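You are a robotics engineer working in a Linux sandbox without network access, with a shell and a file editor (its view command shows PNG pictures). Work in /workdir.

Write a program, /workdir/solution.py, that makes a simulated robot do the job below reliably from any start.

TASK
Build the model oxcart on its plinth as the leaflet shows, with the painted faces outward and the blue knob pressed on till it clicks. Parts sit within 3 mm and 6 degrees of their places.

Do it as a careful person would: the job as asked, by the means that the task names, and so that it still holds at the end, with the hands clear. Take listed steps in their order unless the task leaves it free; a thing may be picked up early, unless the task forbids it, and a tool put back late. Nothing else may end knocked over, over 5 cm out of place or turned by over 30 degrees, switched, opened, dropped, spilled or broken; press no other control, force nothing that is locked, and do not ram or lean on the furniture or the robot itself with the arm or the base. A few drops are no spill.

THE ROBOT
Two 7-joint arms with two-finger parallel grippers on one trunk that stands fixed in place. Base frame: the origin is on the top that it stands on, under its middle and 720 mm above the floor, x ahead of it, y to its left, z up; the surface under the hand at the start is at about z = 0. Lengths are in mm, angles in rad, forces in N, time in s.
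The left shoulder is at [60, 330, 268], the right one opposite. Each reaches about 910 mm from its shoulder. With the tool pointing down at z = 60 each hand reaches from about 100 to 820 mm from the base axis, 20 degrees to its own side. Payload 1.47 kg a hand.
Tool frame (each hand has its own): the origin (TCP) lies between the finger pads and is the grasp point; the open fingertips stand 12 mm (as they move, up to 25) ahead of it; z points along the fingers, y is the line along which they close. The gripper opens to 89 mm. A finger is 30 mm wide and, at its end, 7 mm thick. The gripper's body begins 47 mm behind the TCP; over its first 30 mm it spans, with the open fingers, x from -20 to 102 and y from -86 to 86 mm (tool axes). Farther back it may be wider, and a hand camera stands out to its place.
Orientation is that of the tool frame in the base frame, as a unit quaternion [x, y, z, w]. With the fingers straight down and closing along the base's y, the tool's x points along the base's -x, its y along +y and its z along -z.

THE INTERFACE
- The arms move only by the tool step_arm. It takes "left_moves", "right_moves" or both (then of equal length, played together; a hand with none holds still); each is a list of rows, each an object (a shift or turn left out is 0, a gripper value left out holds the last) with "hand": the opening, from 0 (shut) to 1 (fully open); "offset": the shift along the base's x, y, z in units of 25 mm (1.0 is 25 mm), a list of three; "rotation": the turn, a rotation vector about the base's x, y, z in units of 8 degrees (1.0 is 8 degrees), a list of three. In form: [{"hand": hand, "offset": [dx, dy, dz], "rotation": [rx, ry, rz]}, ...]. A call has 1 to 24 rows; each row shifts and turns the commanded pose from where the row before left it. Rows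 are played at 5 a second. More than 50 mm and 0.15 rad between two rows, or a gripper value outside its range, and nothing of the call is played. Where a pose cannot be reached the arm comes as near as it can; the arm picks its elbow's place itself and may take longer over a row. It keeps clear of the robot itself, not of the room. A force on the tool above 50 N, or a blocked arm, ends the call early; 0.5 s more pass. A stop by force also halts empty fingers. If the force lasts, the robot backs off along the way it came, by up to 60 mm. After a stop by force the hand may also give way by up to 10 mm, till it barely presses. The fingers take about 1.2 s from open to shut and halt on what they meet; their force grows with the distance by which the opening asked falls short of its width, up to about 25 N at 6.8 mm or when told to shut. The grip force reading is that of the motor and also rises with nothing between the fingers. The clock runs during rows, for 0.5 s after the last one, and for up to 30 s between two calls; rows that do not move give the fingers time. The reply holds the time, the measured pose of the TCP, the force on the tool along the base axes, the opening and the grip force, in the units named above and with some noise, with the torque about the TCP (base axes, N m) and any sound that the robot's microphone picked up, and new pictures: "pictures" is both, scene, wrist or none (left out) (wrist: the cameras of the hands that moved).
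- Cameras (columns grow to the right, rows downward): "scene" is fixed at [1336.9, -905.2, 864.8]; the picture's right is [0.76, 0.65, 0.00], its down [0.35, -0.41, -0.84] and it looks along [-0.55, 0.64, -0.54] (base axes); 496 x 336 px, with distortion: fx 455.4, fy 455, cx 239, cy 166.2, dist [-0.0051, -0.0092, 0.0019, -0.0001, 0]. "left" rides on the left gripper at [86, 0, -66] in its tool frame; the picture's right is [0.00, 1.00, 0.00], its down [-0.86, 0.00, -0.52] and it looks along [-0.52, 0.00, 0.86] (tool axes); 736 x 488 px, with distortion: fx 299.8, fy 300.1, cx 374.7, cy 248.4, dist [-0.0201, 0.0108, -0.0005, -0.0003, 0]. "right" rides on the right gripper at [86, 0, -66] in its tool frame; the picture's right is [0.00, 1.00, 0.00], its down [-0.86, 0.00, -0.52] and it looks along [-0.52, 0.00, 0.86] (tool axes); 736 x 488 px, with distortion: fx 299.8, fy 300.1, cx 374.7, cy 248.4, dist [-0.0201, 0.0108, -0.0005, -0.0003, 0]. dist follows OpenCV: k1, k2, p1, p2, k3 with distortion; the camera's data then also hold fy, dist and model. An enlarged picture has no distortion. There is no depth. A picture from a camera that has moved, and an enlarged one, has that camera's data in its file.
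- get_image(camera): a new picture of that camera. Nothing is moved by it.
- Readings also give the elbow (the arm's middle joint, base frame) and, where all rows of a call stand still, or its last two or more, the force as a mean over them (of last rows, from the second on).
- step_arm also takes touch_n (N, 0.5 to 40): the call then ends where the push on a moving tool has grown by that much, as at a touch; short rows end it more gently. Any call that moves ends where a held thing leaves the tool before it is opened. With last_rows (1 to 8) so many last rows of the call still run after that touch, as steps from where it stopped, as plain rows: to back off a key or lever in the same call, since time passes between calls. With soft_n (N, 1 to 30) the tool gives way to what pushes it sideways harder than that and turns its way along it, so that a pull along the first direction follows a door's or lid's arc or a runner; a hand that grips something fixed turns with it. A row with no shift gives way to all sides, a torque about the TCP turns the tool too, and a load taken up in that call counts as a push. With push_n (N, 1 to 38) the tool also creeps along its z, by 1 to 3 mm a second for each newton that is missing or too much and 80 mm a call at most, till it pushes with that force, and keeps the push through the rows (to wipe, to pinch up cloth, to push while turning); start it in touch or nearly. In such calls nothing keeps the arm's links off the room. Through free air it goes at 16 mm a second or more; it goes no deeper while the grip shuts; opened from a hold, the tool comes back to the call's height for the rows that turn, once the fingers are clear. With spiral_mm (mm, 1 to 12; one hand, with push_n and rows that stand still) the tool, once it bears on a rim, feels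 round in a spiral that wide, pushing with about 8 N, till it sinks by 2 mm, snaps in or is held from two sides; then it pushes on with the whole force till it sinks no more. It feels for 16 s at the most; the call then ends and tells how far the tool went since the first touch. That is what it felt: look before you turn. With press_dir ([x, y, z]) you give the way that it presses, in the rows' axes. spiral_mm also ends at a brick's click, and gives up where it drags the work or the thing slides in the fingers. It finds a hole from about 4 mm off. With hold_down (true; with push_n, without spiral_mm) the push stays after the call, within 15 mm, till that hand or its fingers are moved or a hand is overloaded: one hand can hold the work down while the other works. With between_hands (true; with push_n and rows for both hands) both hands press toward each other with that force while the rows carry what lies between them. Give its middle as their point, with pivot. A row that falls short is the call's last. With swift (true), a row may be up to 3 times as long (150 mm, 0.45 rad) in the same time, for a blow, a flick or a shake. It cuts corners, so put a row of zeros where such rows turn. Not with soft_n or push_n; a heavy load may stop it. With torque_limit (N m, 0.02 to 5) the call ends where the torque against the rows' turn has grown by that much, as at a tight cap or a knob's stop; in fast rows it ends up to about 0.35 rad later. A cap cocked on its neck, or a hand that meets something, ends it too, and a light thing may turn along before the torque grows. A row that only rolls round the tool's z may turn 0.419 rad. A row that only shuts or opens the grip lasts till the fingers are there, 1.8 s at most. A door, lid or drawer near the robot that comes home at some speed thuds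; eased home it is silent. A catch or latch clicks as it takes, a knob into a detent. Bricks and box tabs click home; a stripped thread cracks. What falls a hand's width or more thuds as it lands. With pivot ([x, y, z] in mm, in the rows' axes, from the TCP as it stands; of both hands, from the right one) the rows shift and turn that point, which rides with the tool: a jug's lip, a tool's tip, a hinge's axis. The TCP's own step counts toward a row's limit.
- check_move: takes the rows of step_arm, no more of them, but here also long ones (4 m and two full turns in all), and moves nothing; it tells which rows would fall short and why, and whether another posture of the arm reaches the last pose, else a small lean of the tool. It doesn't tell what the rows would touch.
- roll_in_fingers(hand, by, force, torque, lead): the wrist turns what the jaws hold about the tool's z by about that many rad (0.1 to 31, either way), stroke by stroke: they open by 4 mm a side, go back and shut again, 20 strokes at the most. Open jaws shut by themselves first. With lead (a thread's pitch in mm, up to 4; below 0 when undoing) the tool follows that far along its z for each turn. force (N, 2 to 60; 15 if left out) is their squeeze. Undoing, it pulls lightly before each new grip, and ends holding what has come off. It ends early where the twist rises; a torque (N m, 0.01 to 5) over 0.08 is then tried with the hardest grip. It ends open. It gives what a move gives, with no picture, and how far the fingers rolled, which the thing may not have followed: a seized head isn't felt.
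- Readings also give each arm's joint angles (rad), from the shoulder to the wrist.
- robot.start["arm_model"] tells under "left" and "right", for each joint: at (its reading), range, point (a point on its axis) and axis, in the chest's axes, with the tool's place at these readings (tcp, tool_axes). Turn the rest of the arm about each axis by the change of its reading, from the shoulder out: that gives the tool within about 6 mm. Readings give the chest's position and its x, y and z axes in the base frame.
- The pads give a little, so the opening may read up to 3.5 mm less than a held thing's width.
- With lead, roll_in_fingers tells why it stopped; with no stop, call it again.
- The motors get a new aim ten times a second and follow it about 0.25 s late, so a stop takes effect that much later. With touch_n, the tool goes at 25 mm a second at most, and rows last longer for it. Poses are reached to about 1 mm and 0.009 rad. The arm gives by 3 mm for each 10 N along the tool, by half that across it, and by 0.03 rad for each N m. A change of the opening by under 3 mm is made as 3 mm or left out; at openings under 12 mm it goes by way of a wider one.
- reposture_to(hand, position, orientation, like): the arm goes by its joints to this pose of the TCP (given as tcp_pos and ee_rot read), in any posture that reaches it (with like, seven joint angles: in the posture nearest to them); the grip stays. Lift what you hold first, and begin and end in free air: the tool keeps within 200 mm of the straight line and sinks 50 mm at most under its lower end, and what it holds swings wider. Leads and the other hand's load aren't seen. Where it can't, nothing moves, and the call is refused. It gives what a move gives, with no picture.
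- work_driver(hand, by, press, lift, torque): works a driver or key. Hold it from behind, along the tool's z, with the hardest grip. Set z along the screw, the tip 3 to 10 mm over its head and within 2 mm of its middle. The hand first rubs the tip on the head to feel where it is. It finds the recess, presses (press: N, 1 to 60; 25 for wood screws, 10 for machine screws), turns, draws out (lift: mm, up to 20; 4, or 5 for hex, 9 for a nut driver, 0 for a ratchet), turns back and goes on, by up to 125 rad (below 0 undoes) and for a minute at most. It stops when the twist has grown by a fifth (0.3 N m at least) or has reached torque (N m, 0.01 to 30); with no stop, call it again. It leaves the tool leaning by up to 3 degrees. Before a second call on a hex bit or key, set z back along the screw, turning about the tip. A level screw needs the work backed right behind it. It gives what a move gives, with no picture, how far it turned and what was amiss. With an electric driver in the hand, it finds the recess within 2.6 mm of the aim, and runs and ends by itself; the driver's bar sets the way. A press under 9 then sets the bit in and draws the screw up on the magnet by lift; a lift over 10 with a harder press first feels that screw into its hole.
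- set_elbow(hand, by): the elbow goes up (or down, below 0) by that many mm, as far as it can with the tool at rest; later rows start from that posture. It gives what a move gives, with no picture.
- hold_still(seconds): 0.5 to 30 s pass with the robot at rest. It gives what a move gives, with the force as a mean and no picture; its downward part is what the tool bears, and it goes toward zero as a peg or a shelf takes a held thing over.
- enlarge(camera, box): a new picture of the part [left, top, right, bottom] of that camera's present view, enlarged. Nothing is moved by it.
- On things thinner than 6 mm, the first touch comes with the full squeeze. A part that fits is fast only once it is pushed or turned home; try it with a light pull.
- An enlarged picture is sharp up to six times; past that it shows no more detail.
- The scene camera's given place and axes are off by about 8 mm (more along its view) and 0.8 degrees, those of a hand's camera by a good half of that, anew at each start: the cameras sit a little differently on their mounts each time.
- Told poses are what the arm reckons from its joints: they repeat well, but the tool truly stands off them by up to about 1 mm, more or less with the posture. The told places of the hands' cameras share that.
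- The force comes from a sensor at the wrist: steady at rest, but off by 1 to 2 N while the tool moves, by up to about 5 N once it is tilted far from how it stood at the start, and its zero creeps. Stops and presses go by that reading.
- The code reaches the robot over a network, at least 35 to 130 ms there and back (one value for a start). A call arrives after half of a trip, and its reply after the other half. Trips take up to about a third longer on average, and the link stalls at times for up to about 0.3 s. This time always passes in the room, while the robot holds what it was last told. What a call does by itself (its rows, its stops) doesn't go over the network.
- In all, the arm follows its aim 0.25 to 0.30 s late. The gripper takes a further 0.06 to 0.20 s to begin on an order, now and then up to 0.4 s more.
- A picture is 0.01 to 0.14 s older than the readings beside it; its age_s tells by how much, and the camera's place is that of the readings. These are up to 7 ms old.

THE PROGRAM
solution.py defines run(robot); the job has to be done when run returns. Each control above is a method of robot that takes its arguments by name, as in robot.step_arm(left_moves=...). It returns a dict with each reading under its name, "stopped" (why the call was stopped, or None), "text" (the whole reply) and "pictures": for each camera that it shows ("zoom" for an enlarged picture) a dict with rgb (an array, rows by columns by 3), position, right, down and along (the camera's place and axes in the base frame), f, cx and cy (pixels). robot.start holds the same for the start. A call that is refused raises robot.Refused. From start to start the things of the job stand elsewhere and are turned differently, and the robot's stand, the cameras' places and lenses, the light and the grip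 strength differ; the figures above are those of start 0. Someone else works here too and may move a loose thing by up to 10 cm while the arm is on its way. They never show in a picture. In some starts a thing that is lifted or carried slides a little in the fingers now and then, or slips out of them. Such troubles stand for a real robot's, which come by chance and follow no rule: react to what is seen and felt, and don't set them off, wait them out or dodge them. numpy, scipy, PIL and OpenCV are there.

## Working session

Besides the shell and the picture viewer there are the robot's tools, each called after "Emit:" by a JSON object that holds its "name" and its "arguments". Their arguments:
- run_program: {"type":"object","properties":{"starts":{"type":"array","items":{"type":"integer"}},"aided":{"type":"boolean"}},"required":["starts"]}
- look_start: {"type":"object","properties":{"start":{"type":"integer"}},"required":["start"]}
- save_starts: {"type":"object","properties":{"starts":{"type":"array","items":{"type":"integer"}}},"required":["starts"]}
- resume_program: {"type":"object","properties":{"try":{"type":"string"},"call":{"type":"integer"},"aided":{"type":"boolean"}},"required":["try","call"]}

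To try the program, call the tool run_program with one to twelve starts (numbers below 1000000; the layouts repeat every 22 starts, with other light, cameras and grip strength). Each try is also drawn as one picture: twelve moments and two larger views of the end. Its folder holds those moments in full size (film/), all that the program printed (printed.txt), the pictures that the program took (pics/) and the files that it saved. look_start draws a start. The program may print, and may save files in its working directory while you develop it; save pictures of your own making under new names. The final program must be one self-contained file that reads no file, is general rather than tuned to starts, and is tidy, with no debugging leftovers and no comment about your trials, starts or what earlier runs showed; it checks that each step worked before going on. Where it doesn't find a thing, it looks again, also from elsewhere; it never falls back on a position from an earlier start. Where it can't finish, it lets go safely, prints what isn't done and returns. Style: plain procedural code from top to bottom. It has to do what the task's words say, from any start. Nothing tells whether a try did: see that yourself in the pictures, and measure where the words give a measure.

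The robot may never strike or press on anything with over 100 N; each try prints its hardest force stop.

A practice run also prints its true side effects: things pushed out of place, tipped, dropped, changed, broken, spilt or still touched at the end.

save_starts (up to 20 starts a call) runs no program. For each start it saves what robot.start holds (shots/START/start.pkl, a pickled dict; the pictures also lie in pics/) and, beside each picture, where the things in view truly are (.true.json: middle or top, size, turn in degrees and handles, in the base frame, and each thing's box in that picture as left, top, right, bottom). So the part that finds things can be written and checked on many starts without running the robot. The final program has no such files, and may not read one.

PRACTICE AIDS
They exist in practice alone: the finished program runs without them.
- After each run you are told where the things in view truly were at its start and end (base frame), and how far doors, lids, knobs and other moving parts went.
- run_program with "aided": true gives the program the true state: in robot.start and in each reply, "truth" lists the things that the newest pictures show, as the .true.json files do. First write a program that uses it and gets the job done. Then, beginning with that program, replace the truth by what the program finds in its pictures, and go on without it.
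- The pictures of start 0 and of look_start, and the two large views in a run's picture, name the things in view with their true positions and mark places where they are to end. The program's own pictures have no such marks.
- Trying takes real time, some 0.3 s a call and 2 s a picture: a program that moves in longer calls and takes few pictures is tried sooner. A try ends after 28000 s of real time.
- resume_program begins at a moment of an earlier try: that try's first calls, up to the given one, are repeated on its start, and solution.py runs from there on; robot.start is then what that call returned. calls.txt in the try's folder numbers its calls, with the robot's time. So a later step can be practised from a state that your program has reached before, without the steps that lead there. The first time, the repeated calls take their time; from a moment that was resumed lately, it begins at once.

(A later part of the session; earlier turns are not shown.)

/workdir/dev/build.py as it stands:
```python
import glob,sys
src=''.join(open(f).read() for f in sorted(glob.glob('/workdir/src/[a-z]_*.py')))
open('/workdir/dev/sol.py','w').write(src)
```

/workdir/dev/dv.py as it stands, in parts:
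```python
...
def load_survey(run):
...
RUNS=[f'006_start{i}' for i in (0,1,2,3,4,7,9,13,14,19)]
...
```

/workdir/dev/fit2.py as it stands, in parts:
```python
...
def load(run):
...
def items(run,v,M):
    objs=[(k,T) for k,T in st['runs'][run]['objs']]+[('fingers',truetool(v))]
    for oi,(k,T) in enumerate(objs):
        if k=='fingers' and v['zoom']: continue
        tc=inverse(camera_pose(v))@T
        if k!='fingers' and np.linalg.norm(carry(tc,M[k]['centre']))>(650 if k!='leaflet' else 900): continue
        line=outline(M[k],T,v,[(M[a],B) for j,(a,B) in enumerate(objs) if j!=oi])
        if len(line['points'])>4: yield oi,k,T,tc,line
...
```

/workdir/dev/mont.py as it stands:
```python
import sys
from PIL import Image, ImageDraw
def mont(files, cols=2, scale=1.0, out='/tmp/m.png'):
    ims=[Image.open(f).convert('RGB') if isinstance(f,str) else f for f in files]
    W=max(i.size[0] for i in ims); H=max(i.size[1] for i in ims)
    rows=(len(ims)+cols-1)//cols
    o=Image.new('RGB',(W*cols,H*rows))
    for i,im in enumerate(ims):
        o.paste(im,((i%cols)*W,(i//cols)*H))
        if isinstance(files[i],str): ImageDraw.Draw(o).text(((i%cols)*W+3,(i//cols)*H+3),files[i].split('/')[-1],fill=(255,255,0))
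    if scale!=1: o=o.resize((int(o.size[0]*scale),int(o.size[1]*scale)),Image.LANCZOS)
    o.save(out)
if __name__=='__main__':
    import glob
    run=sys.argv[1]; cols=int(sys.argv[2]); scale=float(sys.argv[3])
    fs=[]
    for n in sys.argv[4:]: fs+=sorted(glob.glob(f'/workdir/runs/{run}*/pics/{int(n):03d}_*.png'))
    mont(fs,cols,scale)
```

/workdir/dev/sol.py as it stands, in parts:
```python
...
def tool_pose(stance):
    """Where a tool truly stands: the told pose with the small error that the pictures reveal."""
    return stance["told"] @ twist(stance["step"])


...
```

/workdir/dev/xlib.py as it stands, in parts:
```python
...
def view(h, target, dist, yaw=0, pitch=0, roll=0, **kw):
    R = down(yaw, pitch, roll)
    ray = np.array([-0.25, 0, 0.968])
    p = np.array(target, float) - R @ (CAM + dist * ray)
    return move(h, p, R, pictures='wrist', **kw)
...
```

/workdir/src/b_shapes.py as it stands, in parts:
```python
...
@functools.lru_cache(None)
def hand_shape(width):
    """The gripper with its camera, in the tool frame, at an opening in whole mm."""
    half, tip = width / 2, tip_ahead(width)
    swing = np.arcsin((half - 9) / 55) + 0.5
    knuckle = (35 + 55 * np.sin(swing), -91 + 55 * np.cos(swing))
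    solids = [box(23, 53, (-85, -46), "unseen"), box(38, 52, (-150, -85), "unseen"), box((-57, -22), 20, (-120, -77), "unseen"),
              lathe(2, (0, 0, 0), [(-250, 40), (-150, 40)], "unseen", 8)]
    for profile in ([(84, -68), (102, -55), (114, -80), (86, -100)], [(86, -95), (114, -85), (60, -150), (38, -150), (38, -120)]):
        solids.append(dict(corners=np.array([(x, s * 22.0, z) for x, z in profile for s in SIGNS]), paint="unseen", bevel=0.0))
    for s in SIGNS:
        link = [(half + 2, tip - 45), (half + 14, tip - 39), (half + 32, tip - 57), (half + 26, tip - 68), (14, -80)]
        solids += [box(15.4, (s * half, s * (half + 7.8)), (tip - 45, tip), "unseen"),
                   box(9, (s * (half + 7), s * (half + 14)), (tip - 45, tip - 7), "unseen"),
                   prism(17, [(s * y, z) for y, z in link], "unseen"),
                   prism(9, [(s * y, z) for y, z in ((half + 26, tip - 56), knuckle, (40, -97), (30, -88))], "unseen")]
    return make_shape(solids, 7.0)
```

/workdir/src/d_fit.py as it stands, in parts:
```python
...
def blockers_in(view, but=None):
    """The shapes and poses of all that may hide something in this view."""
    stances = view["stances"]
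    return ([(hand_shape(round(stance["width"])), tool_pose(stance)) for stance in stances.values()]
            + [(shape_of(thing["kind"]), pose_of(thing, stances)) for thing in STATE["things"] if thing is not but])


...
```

View /tmp/m.png

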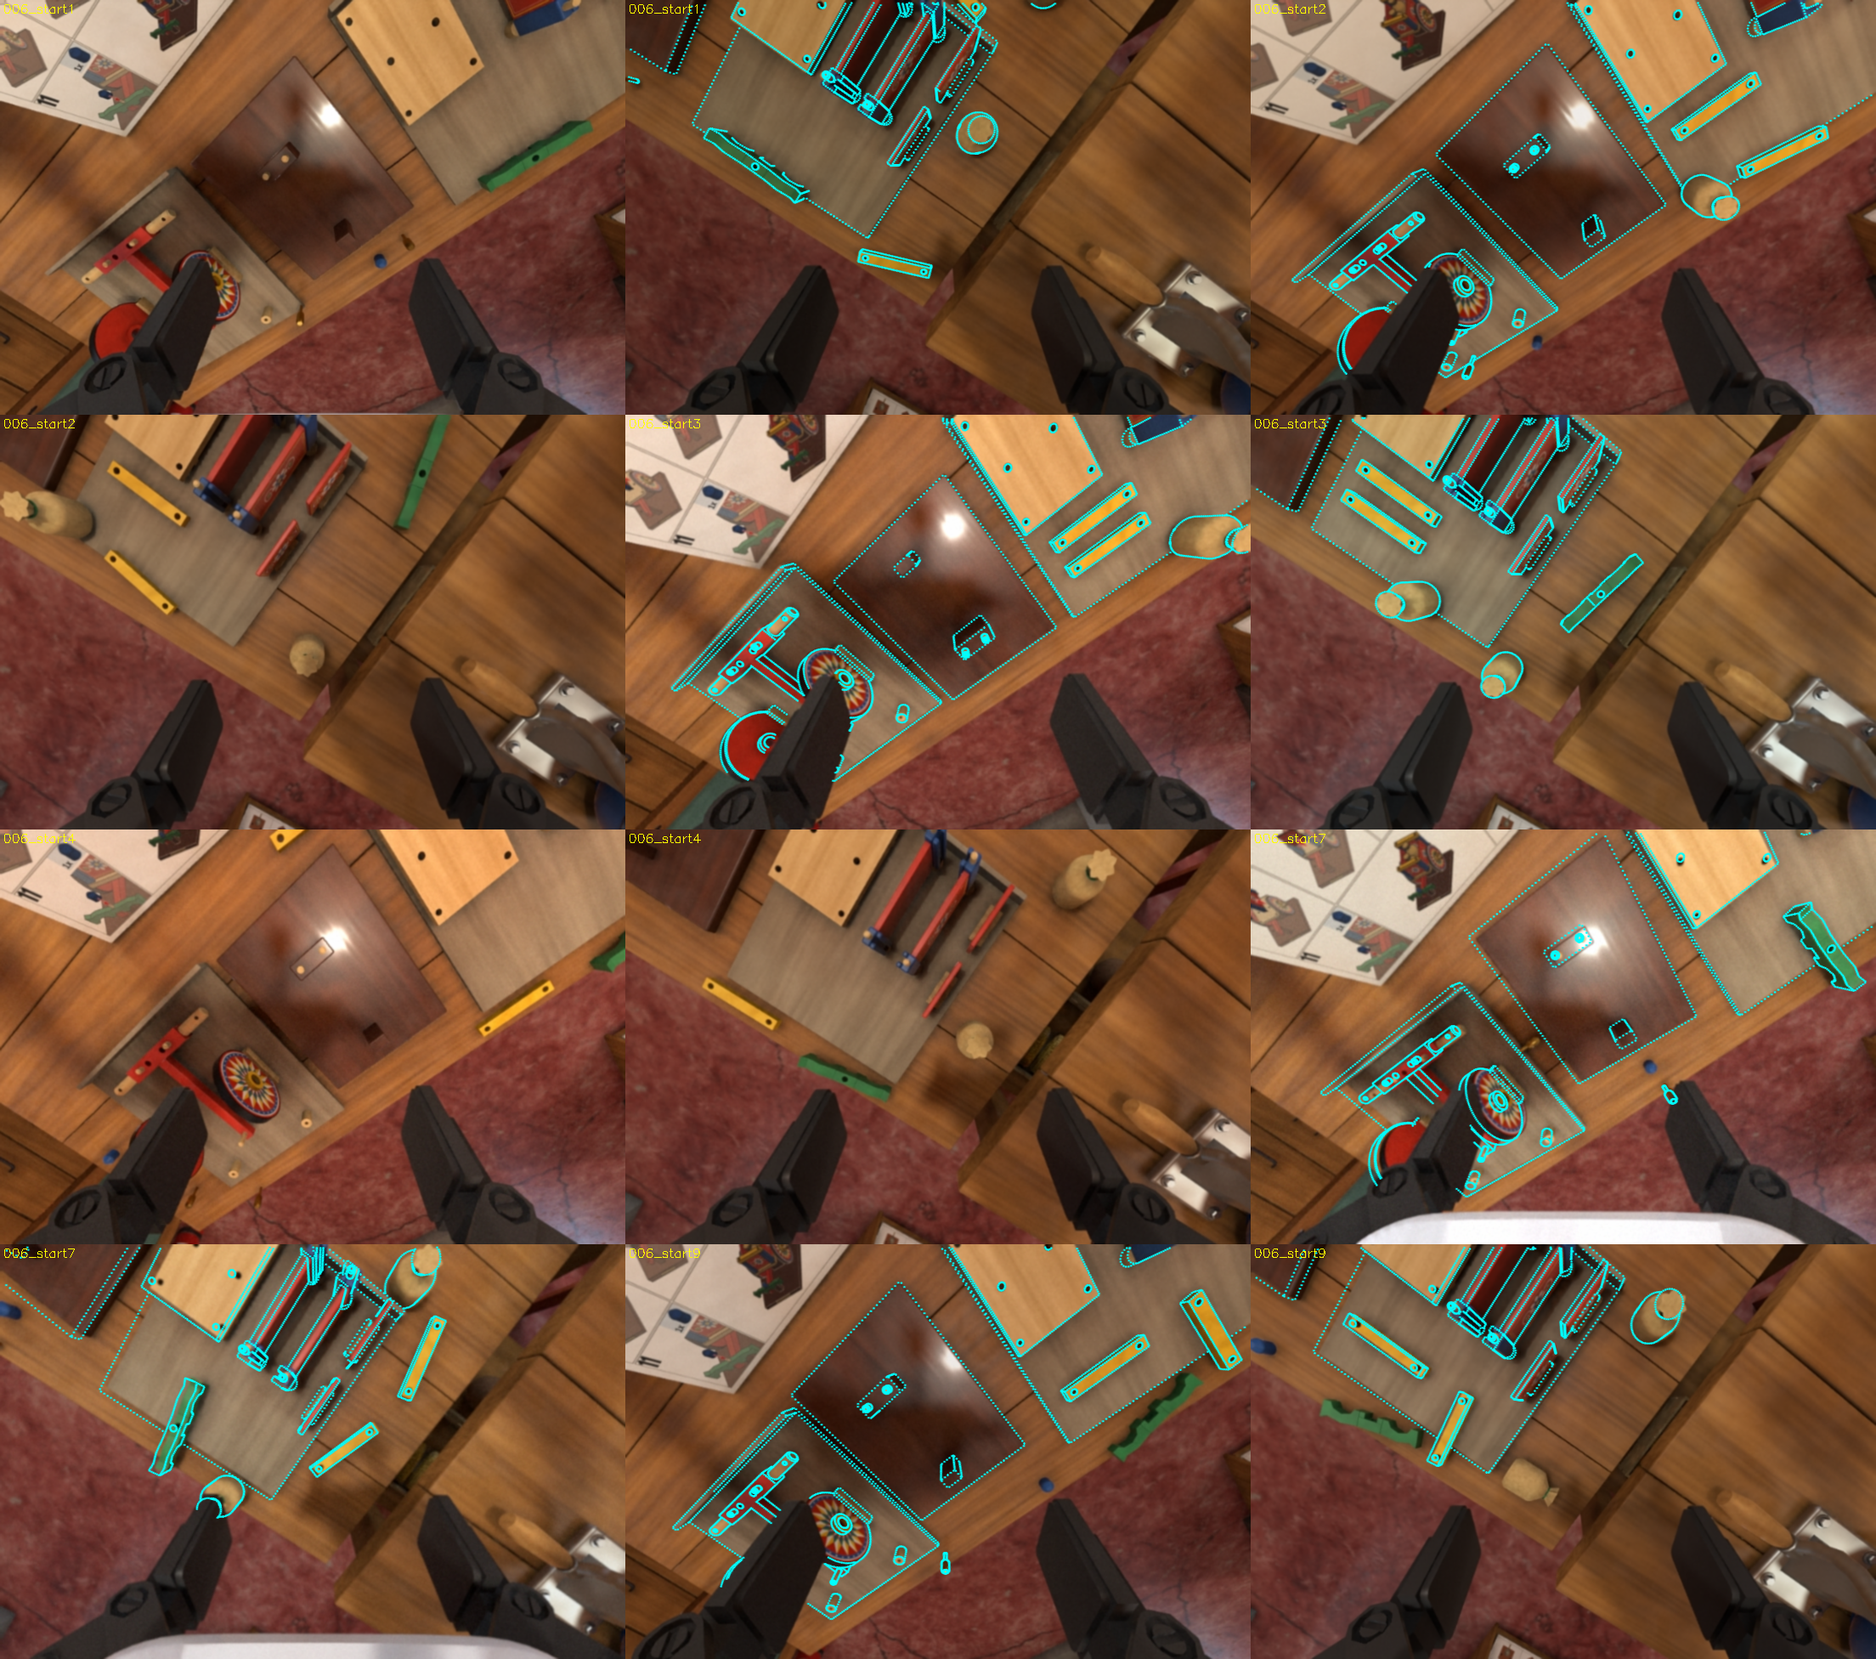

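View /tmp/c.png

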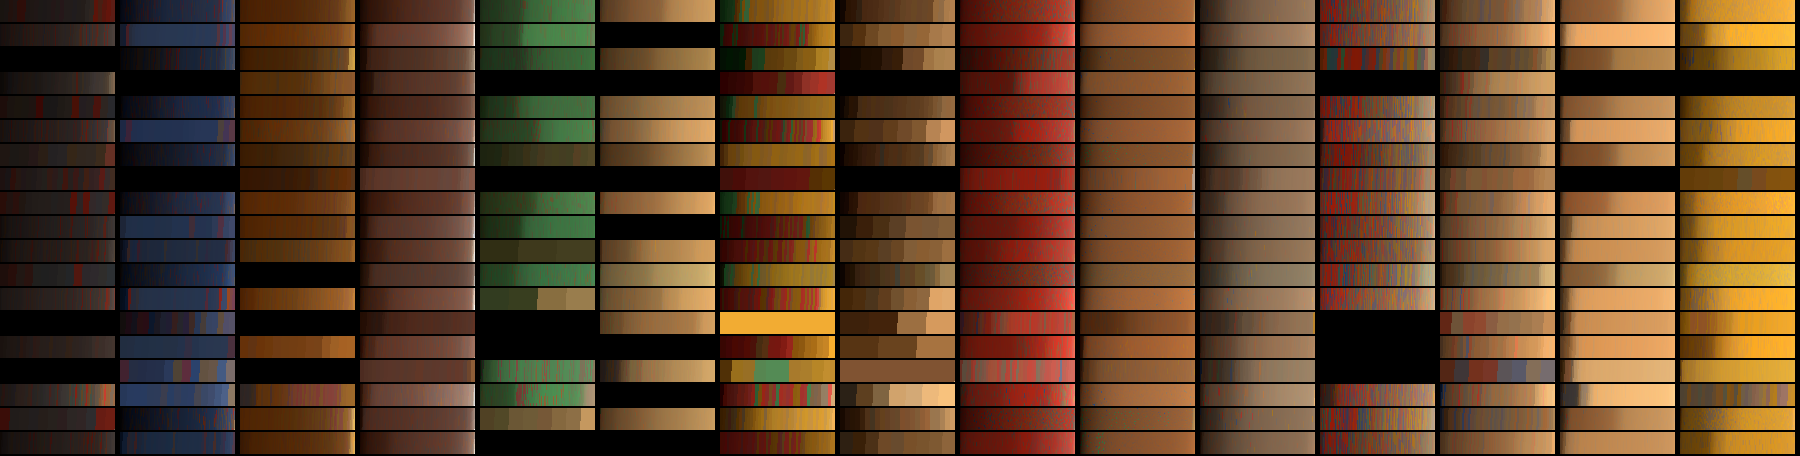

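```bash
cd /workdir/dev && python - <<'EOF'
s=open('../src/b_shapes.py').read()
s=s.replace('def hand_shape(width):\n    """The gripper with its camera, in the tool frame, at an opening in whole mm."""','def hand_shape(width, with_camera=True):\n    """The gripper in the tool frame, at an opening in whole mm."""')
s=s.replace("(38, -150), (38, -120)]):\n","(38, -150), (38, -120)]) * with_camera:\n")
open('../src/b_shapes.py','w').write(s)
s=open('../src/d_fit.py').read()
s=s.replace('''[(hand_shape(round(stance["width"])), tool_pose(stance)) for stance in stances.values()]''','''[(hand_shape(round(stance["width"]), hand != view["hand"]), tool_pose(stance)) for hand, stance in stances.items()]''')
open('../src/d_fit.py','w').write(s)
EOF
python t8.py && cat > t9.py <<'EOF'
import pickle,numpy as np,cv2
S=pickle.load(open('/tmp/col.pkl','rb'))
names=['table','tray','dark','red','blue','yellow','green','wood','wood_floor','jute','brass','black']
keys=sorted({k[:2] for k in S})
np.set_printoptions(precision=2,suppress=True,linewidth=200)
def feat(c):
    l=np.log(c+8); return np.c_[l[:,0]-l[:,1],l[:,2]-l[:,1],l.mean(1)]
T=np.median([np.median(S[k+('table',)],0) for k in keys],0); print(T)
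W=420; im=np.full((3*W,4*W,3),255,np.uint8)
for j,n in enumerate(names):
    F=[feat(S[k+(n,)]*T/np.median(S[k+('table',)],0)) for k in keys if k+(n,) in S and len(S[k+(n,)])>30]
    M=np.array([np.median(f,0) for f in F]); A=np.concatenate(F)
    print(n,len(A),'med',np.median(A,0),'between',M.std(0),'p5',np.percentile(A,5,0),'p95',np.percentile(A,95,0))
    o=np.array([j%4*W,j//4*W])
    for nn,col in (('table',(200,200,200)),('tray',(200,230,200)),(n,(200,0,0))):
        B=np.concatenate([feat(S[k+(nn,)]*T/np.median(S[k+('table',)],0)) for k in keys if k+(nn,) in S]); B=B[::max(1,len(B)//3000)]
        p=np.clip((B[:,:2]+[0.8,1.5])*165,0,W-1).astype(int)+o; im[p[:,1],p[:,0]]=col
    cv2.putText(im,n,tuple(o+[5,15]),0,.5,(0,0,0)); cv2.rectangle(im,tuple(o),tuple(o+W),(0,0,0))
cv2.imwrite('/tmp/c.png',im)
EOF
python t9.py
```

```text
006_start0 [array([-2.9 , -4.68,  0.37, -1.17, -5.21, -3.75]), array([  1.67,  -3.73,   1.45,   4.41,  -7.7 , -12.19])] 2.2
006_start1 [array([ 4.68, -0.92, -0.82, -2.12, -5.28,  0.31]), array([ 1.5 ,  1.91, -2.83,  0.85,  2.34, -2.65])] 2.0
006_start2 [array([ 0.79, -1.1 , -3.77, -1.47,  1.35,  7.94]), array([ 3.19, -0.3 ,  4.51,  2.8 ,  4.03,  0.59])] 2.0
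006_start3 [array([-1.11, -0.93,  0.62,  3.67,  3.47,  0.53]), array([-3.42,  2.66,  2.88, -4.01,  4.82, 10.13])] 2.0
006_start4 [array([ 1.23,  0.28, -1.74, -4.68, -0.49,  3.16]), array([ 6.02,  3.18, -0.58,  0.88,  5.28,  4.06])] 1.9
006_start7 [array([-2.94,  5.05, -5.27,  6.29, -0.69, -5.16]), array([-1.75,  4.32, -9.73,  5.88, -7.35, -0.32])] 1.8
006_start9 [array([-3.  ,  0.58, -2.15,  1.91, -1.91, -1.52]), array([ 5.92,  5.27,  8.71, -1.17, -0.85,  6.86])] 1.7
006_start13 [array([-2.2 ,  2.24,  2.61,  3.88,  3.66,  2.04]), array([ 2.48, -3.16,  3.79, -3.65,  4.59, -3.67])] 2.0
006_start14 [array([-0.96, -2.52,  6.29,  7.09,  8.35,  4.82]), array([ 0.16, -1.3 , -1.3 , -0.17,  1.5 ,  1.46])] 2.0
006_start19 [array([-1.76, -2.81, 15.27,  3.51, -8.82, -7.82]), array([-3.14, -2.99,  8.46,  0.79, -4.27,  7.36])] 1.9
[139.37  87.09  48.26]
table 45125 med [ 0.44 -0.53  4.53] between [0.   0.01 0.  ] p5 [ 0.36 -0.66  3.94] p95 [ 0.53 -0.39  4.7 ]
tray 9201 med [ 0.22 -0.26  4.67] between [0.01 0.01 0.05] p5 [ 0.17 -0.35  3.8 ] p95 [ 0.35 -0.21  4.88]
dark 7851 med [ 0.44 -0.25  4.2 ] between [0.03 0.02 0.06] p5 [ 0.24 -0.54  3.3 ] p95 [ 0.66 -0.14  4.75]
red 21505 med [ 1.04 -0.37  3.96] between [0.1  0.02 0.1 ] p5 [ 0.4  -0.7   3.36] p95 [ 1.4  -0.13  4.65]
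blue 3065 med [-0.17  0.35  3.87] between [0.05 0.03 0.11] p5 [-0.37 -0.    2.99] p95 [0.42 0.48 4.43]
yellow 12156 med [ 0.33 -1.11  4.8 ] between [0.02 0.07 0.2 ] p5 [ 0.28 -1.54  3.97] p95 [ 0.44 -0.72  5.01]
green 4596 med [-0.45 -0.53  4.37] between [0.04 0.02 0.08] p5 [-0.6  -0.64  3.73] p95 [-0.03 -0.42  4.61]
wood 1820 med [ 0.29 -0.43  4.66] between [0.01 0.03 0.07] p5 [ 0.22 -0.51  4.01] p95 [ 0.53 -0.29  5.11]
wood_floor 8780 med [ 0.31 -0.48  4.97] between [0.01 0.01 0.06] p5 [ 0.26 -0.56  4.4 ] p95 [ 0.46 -0.41  5.13]
jute 6636 med [ 0.27 -0.47  4.77] between [0.02 0.02 0.08] p5 [ 0.21 -0.53  4.18] p95 [ 0.36 -0.4   5.08]
brass 2312 med [ 0.54 -0.96  3.89] between [0.05 0.09 0.08] p5 [ 0.35 -1.4   3.51] p95 [ 0.68 -0.55  4.55]
black 1097 med [ 0.18 -0.1   3.66] between [0.01 0.01 0.04] p5 [ 0.09 -0.31  3.25] p95 [0.74 0.   4.16]
```

View /tmp/c.png

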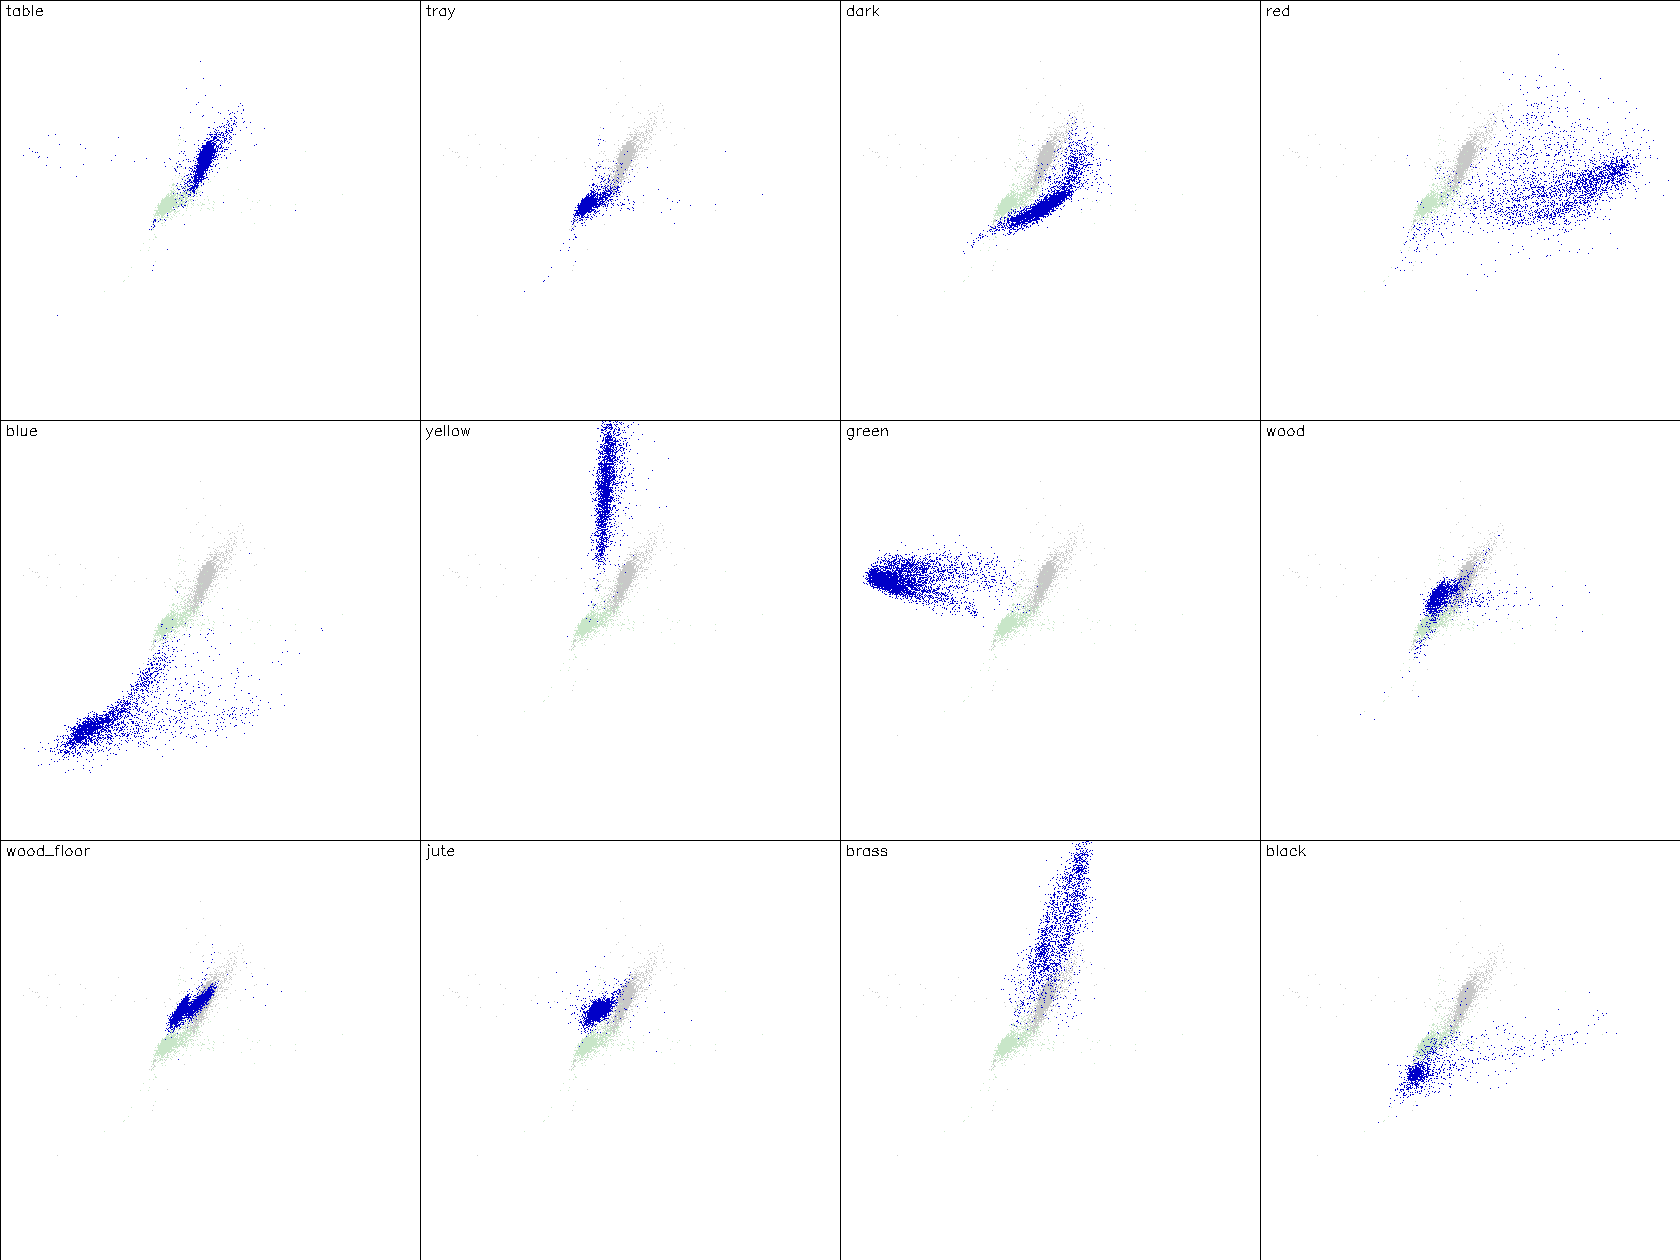

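```bash
cd /workdir/dev && cat > t10.py <<'EOF'
from dv import *
S=pickle.load(open('/tmp/col.pkl','rb')); keys=sorted({k[:2] for k in S})
T=np.array([139.,87,48])
def feat(c):
    l=np.log(c+8); return np.c_[l[:,0]-l[:,1],l[:,2]-l[:,1],l.mean(1)]
def get(ns): return np.concatenate([feat(S[k+(n,)]*T/np.median(S[k+('table',)],0)) for k in keys for n in ns if k+(n,) in S])
for run in RUNS:
    V,_=load_survey(run)
    for v,(x0,y0,x1,y1),n in ((V[0],(0,0,130,110),'paper'),(V[6],(620,0,730,80),'paper'),(V[0],(560,270,730,320),'room'),(V[8],(0,230,120,400),'room')):
        S.setdefault((run,v['hand'],n),np.zeros((0,3))); S[run,v['hand'],n]=np.r_[S[run,v['hand'],n],v['rgb'][y0:y1:4,x0:x1:4].reshape(-1,3)]
def gmm(A,k):
    A=A[np.random.default_rng(0).permutation(len(A))[:6000]]
    o=np.argsort(A[:,2]); m=np.array([np.median(A[i],0) for i in np.array_split(o,k)]); s=np.tile([.1,.1,.2],(k,1)); w=np.ones(k)/k
    for _ in range(60):
        p=w*np.exp(-.5*(((A[:,None]-m)/s)**2).sum(2))/s.prod(1)/15.7; r=p/(p.sum(1,keepdims=True)+.04)
        w=r.sum(0)/r.sum(); m=(r.T@A)/r.sum(0)[:,None]; s=np.sqrt((r[:,:,None]*(A[:,None]-m)**2).sum(0)/r.sum(0)[:,None])+.004
    return np.c_[m,s,w]
for n,k in ((['table'],2),(['tray'],2),(['dark'],3),(['red'],2),(['blue'],2),(['yellow'],2),(['green'],2),(['wood_floor'],2),(['jute'],2),(['wood'],2),(['brass'],2),(['black'],1),(['paper'],2),(['room'],1)): print(n); print(gmm(get(n),k))
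EOF
python t10.py
```

```text
['table']
[[ 0.51 -0.62  4.    0.07  0.1   0.24  0.11]
 [ 0.43 -0.53  4.53  0.03  0.07  0.12  0.89]]
['tray']
[[ 0.26 -0.28  4.11  0.07  0.06  0.28  0.27]
 [ 0.21 -0.27  4.72  0.02  0.03  0.14  0.73]]
['dark']
[[ 0.6  -0.45  3.63  0.07  0.11  0.3   0.21]
 [ 0.45 -0.26  4.18  0.05  0.04  0.13  0.52]
 [ 0.31 -0.18  4.53  0.06  0.04  0.19  0.27]]
['red']
[[ 1.17 -0.44  3.73  0.2   0.1   0.26  0.61]
 [ 0.83 -0.26  4.39  0.24  0.1   0.22  0.39]]
['blue']
[[ 0.1   0.19  3.61  0.15  0.15  0.46  0.31]
 [-0.24  0.37  3.91  0.1   0.06  0.32  0.69]]
['yellow']
[[ 0.38 -1.27  4.25  0.05  0.28  0.26  0.28]
 [ 0.32 -1.07  4.85  0.03  0.2   0.11  0.72]]
['green']
[[-0.34 -0.57  3.9   0.18  0.08  0.14  0.42]
 [-0.48 -0.52  4.48  0.12  0.04  0.1   0.58]]
['wood_floor']
[[ 0.4  -0.52  4.57  0.05  0.05  0.14  0.33]
 [ 0.29 -0.47  5.02  0.03  0.04  0.09  0.67]]
['jute']
[[ 0.3  -0.48  4.45  0.05  0.05  0.21  0.41]
 [ 0.26 -0.47  4.9   0.03  0.03  0.14  0.59]]
['wood']
[[ 0.4  -0.46  4.34  0.1   0.06  0.3   0.27]
 [ 0.28 -0.42  4.77  0.04  0.06  0.25  0.73]]
['brass']
[[ 0.62 -1.2   3.68  0.06  0.17  0.14  0.48]
 [ 0.46 -0.8   4.14  0.07  0.16  0.23  0.52]]
['black']
[[ 0.18 -0.1   3.67  0.09  0.08  0.26  1.  ]]
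['paper']
[[ 0.23 -0.19  4.71  0.08  0.05  0.12  0.33]
 [ 0.1  -0.12  5.27  0.02  0.03  0.09  0.67]]
['room']
[[ 0.66 -0.14  4.27  0.06  0.03  0.13  1.  ]]
```

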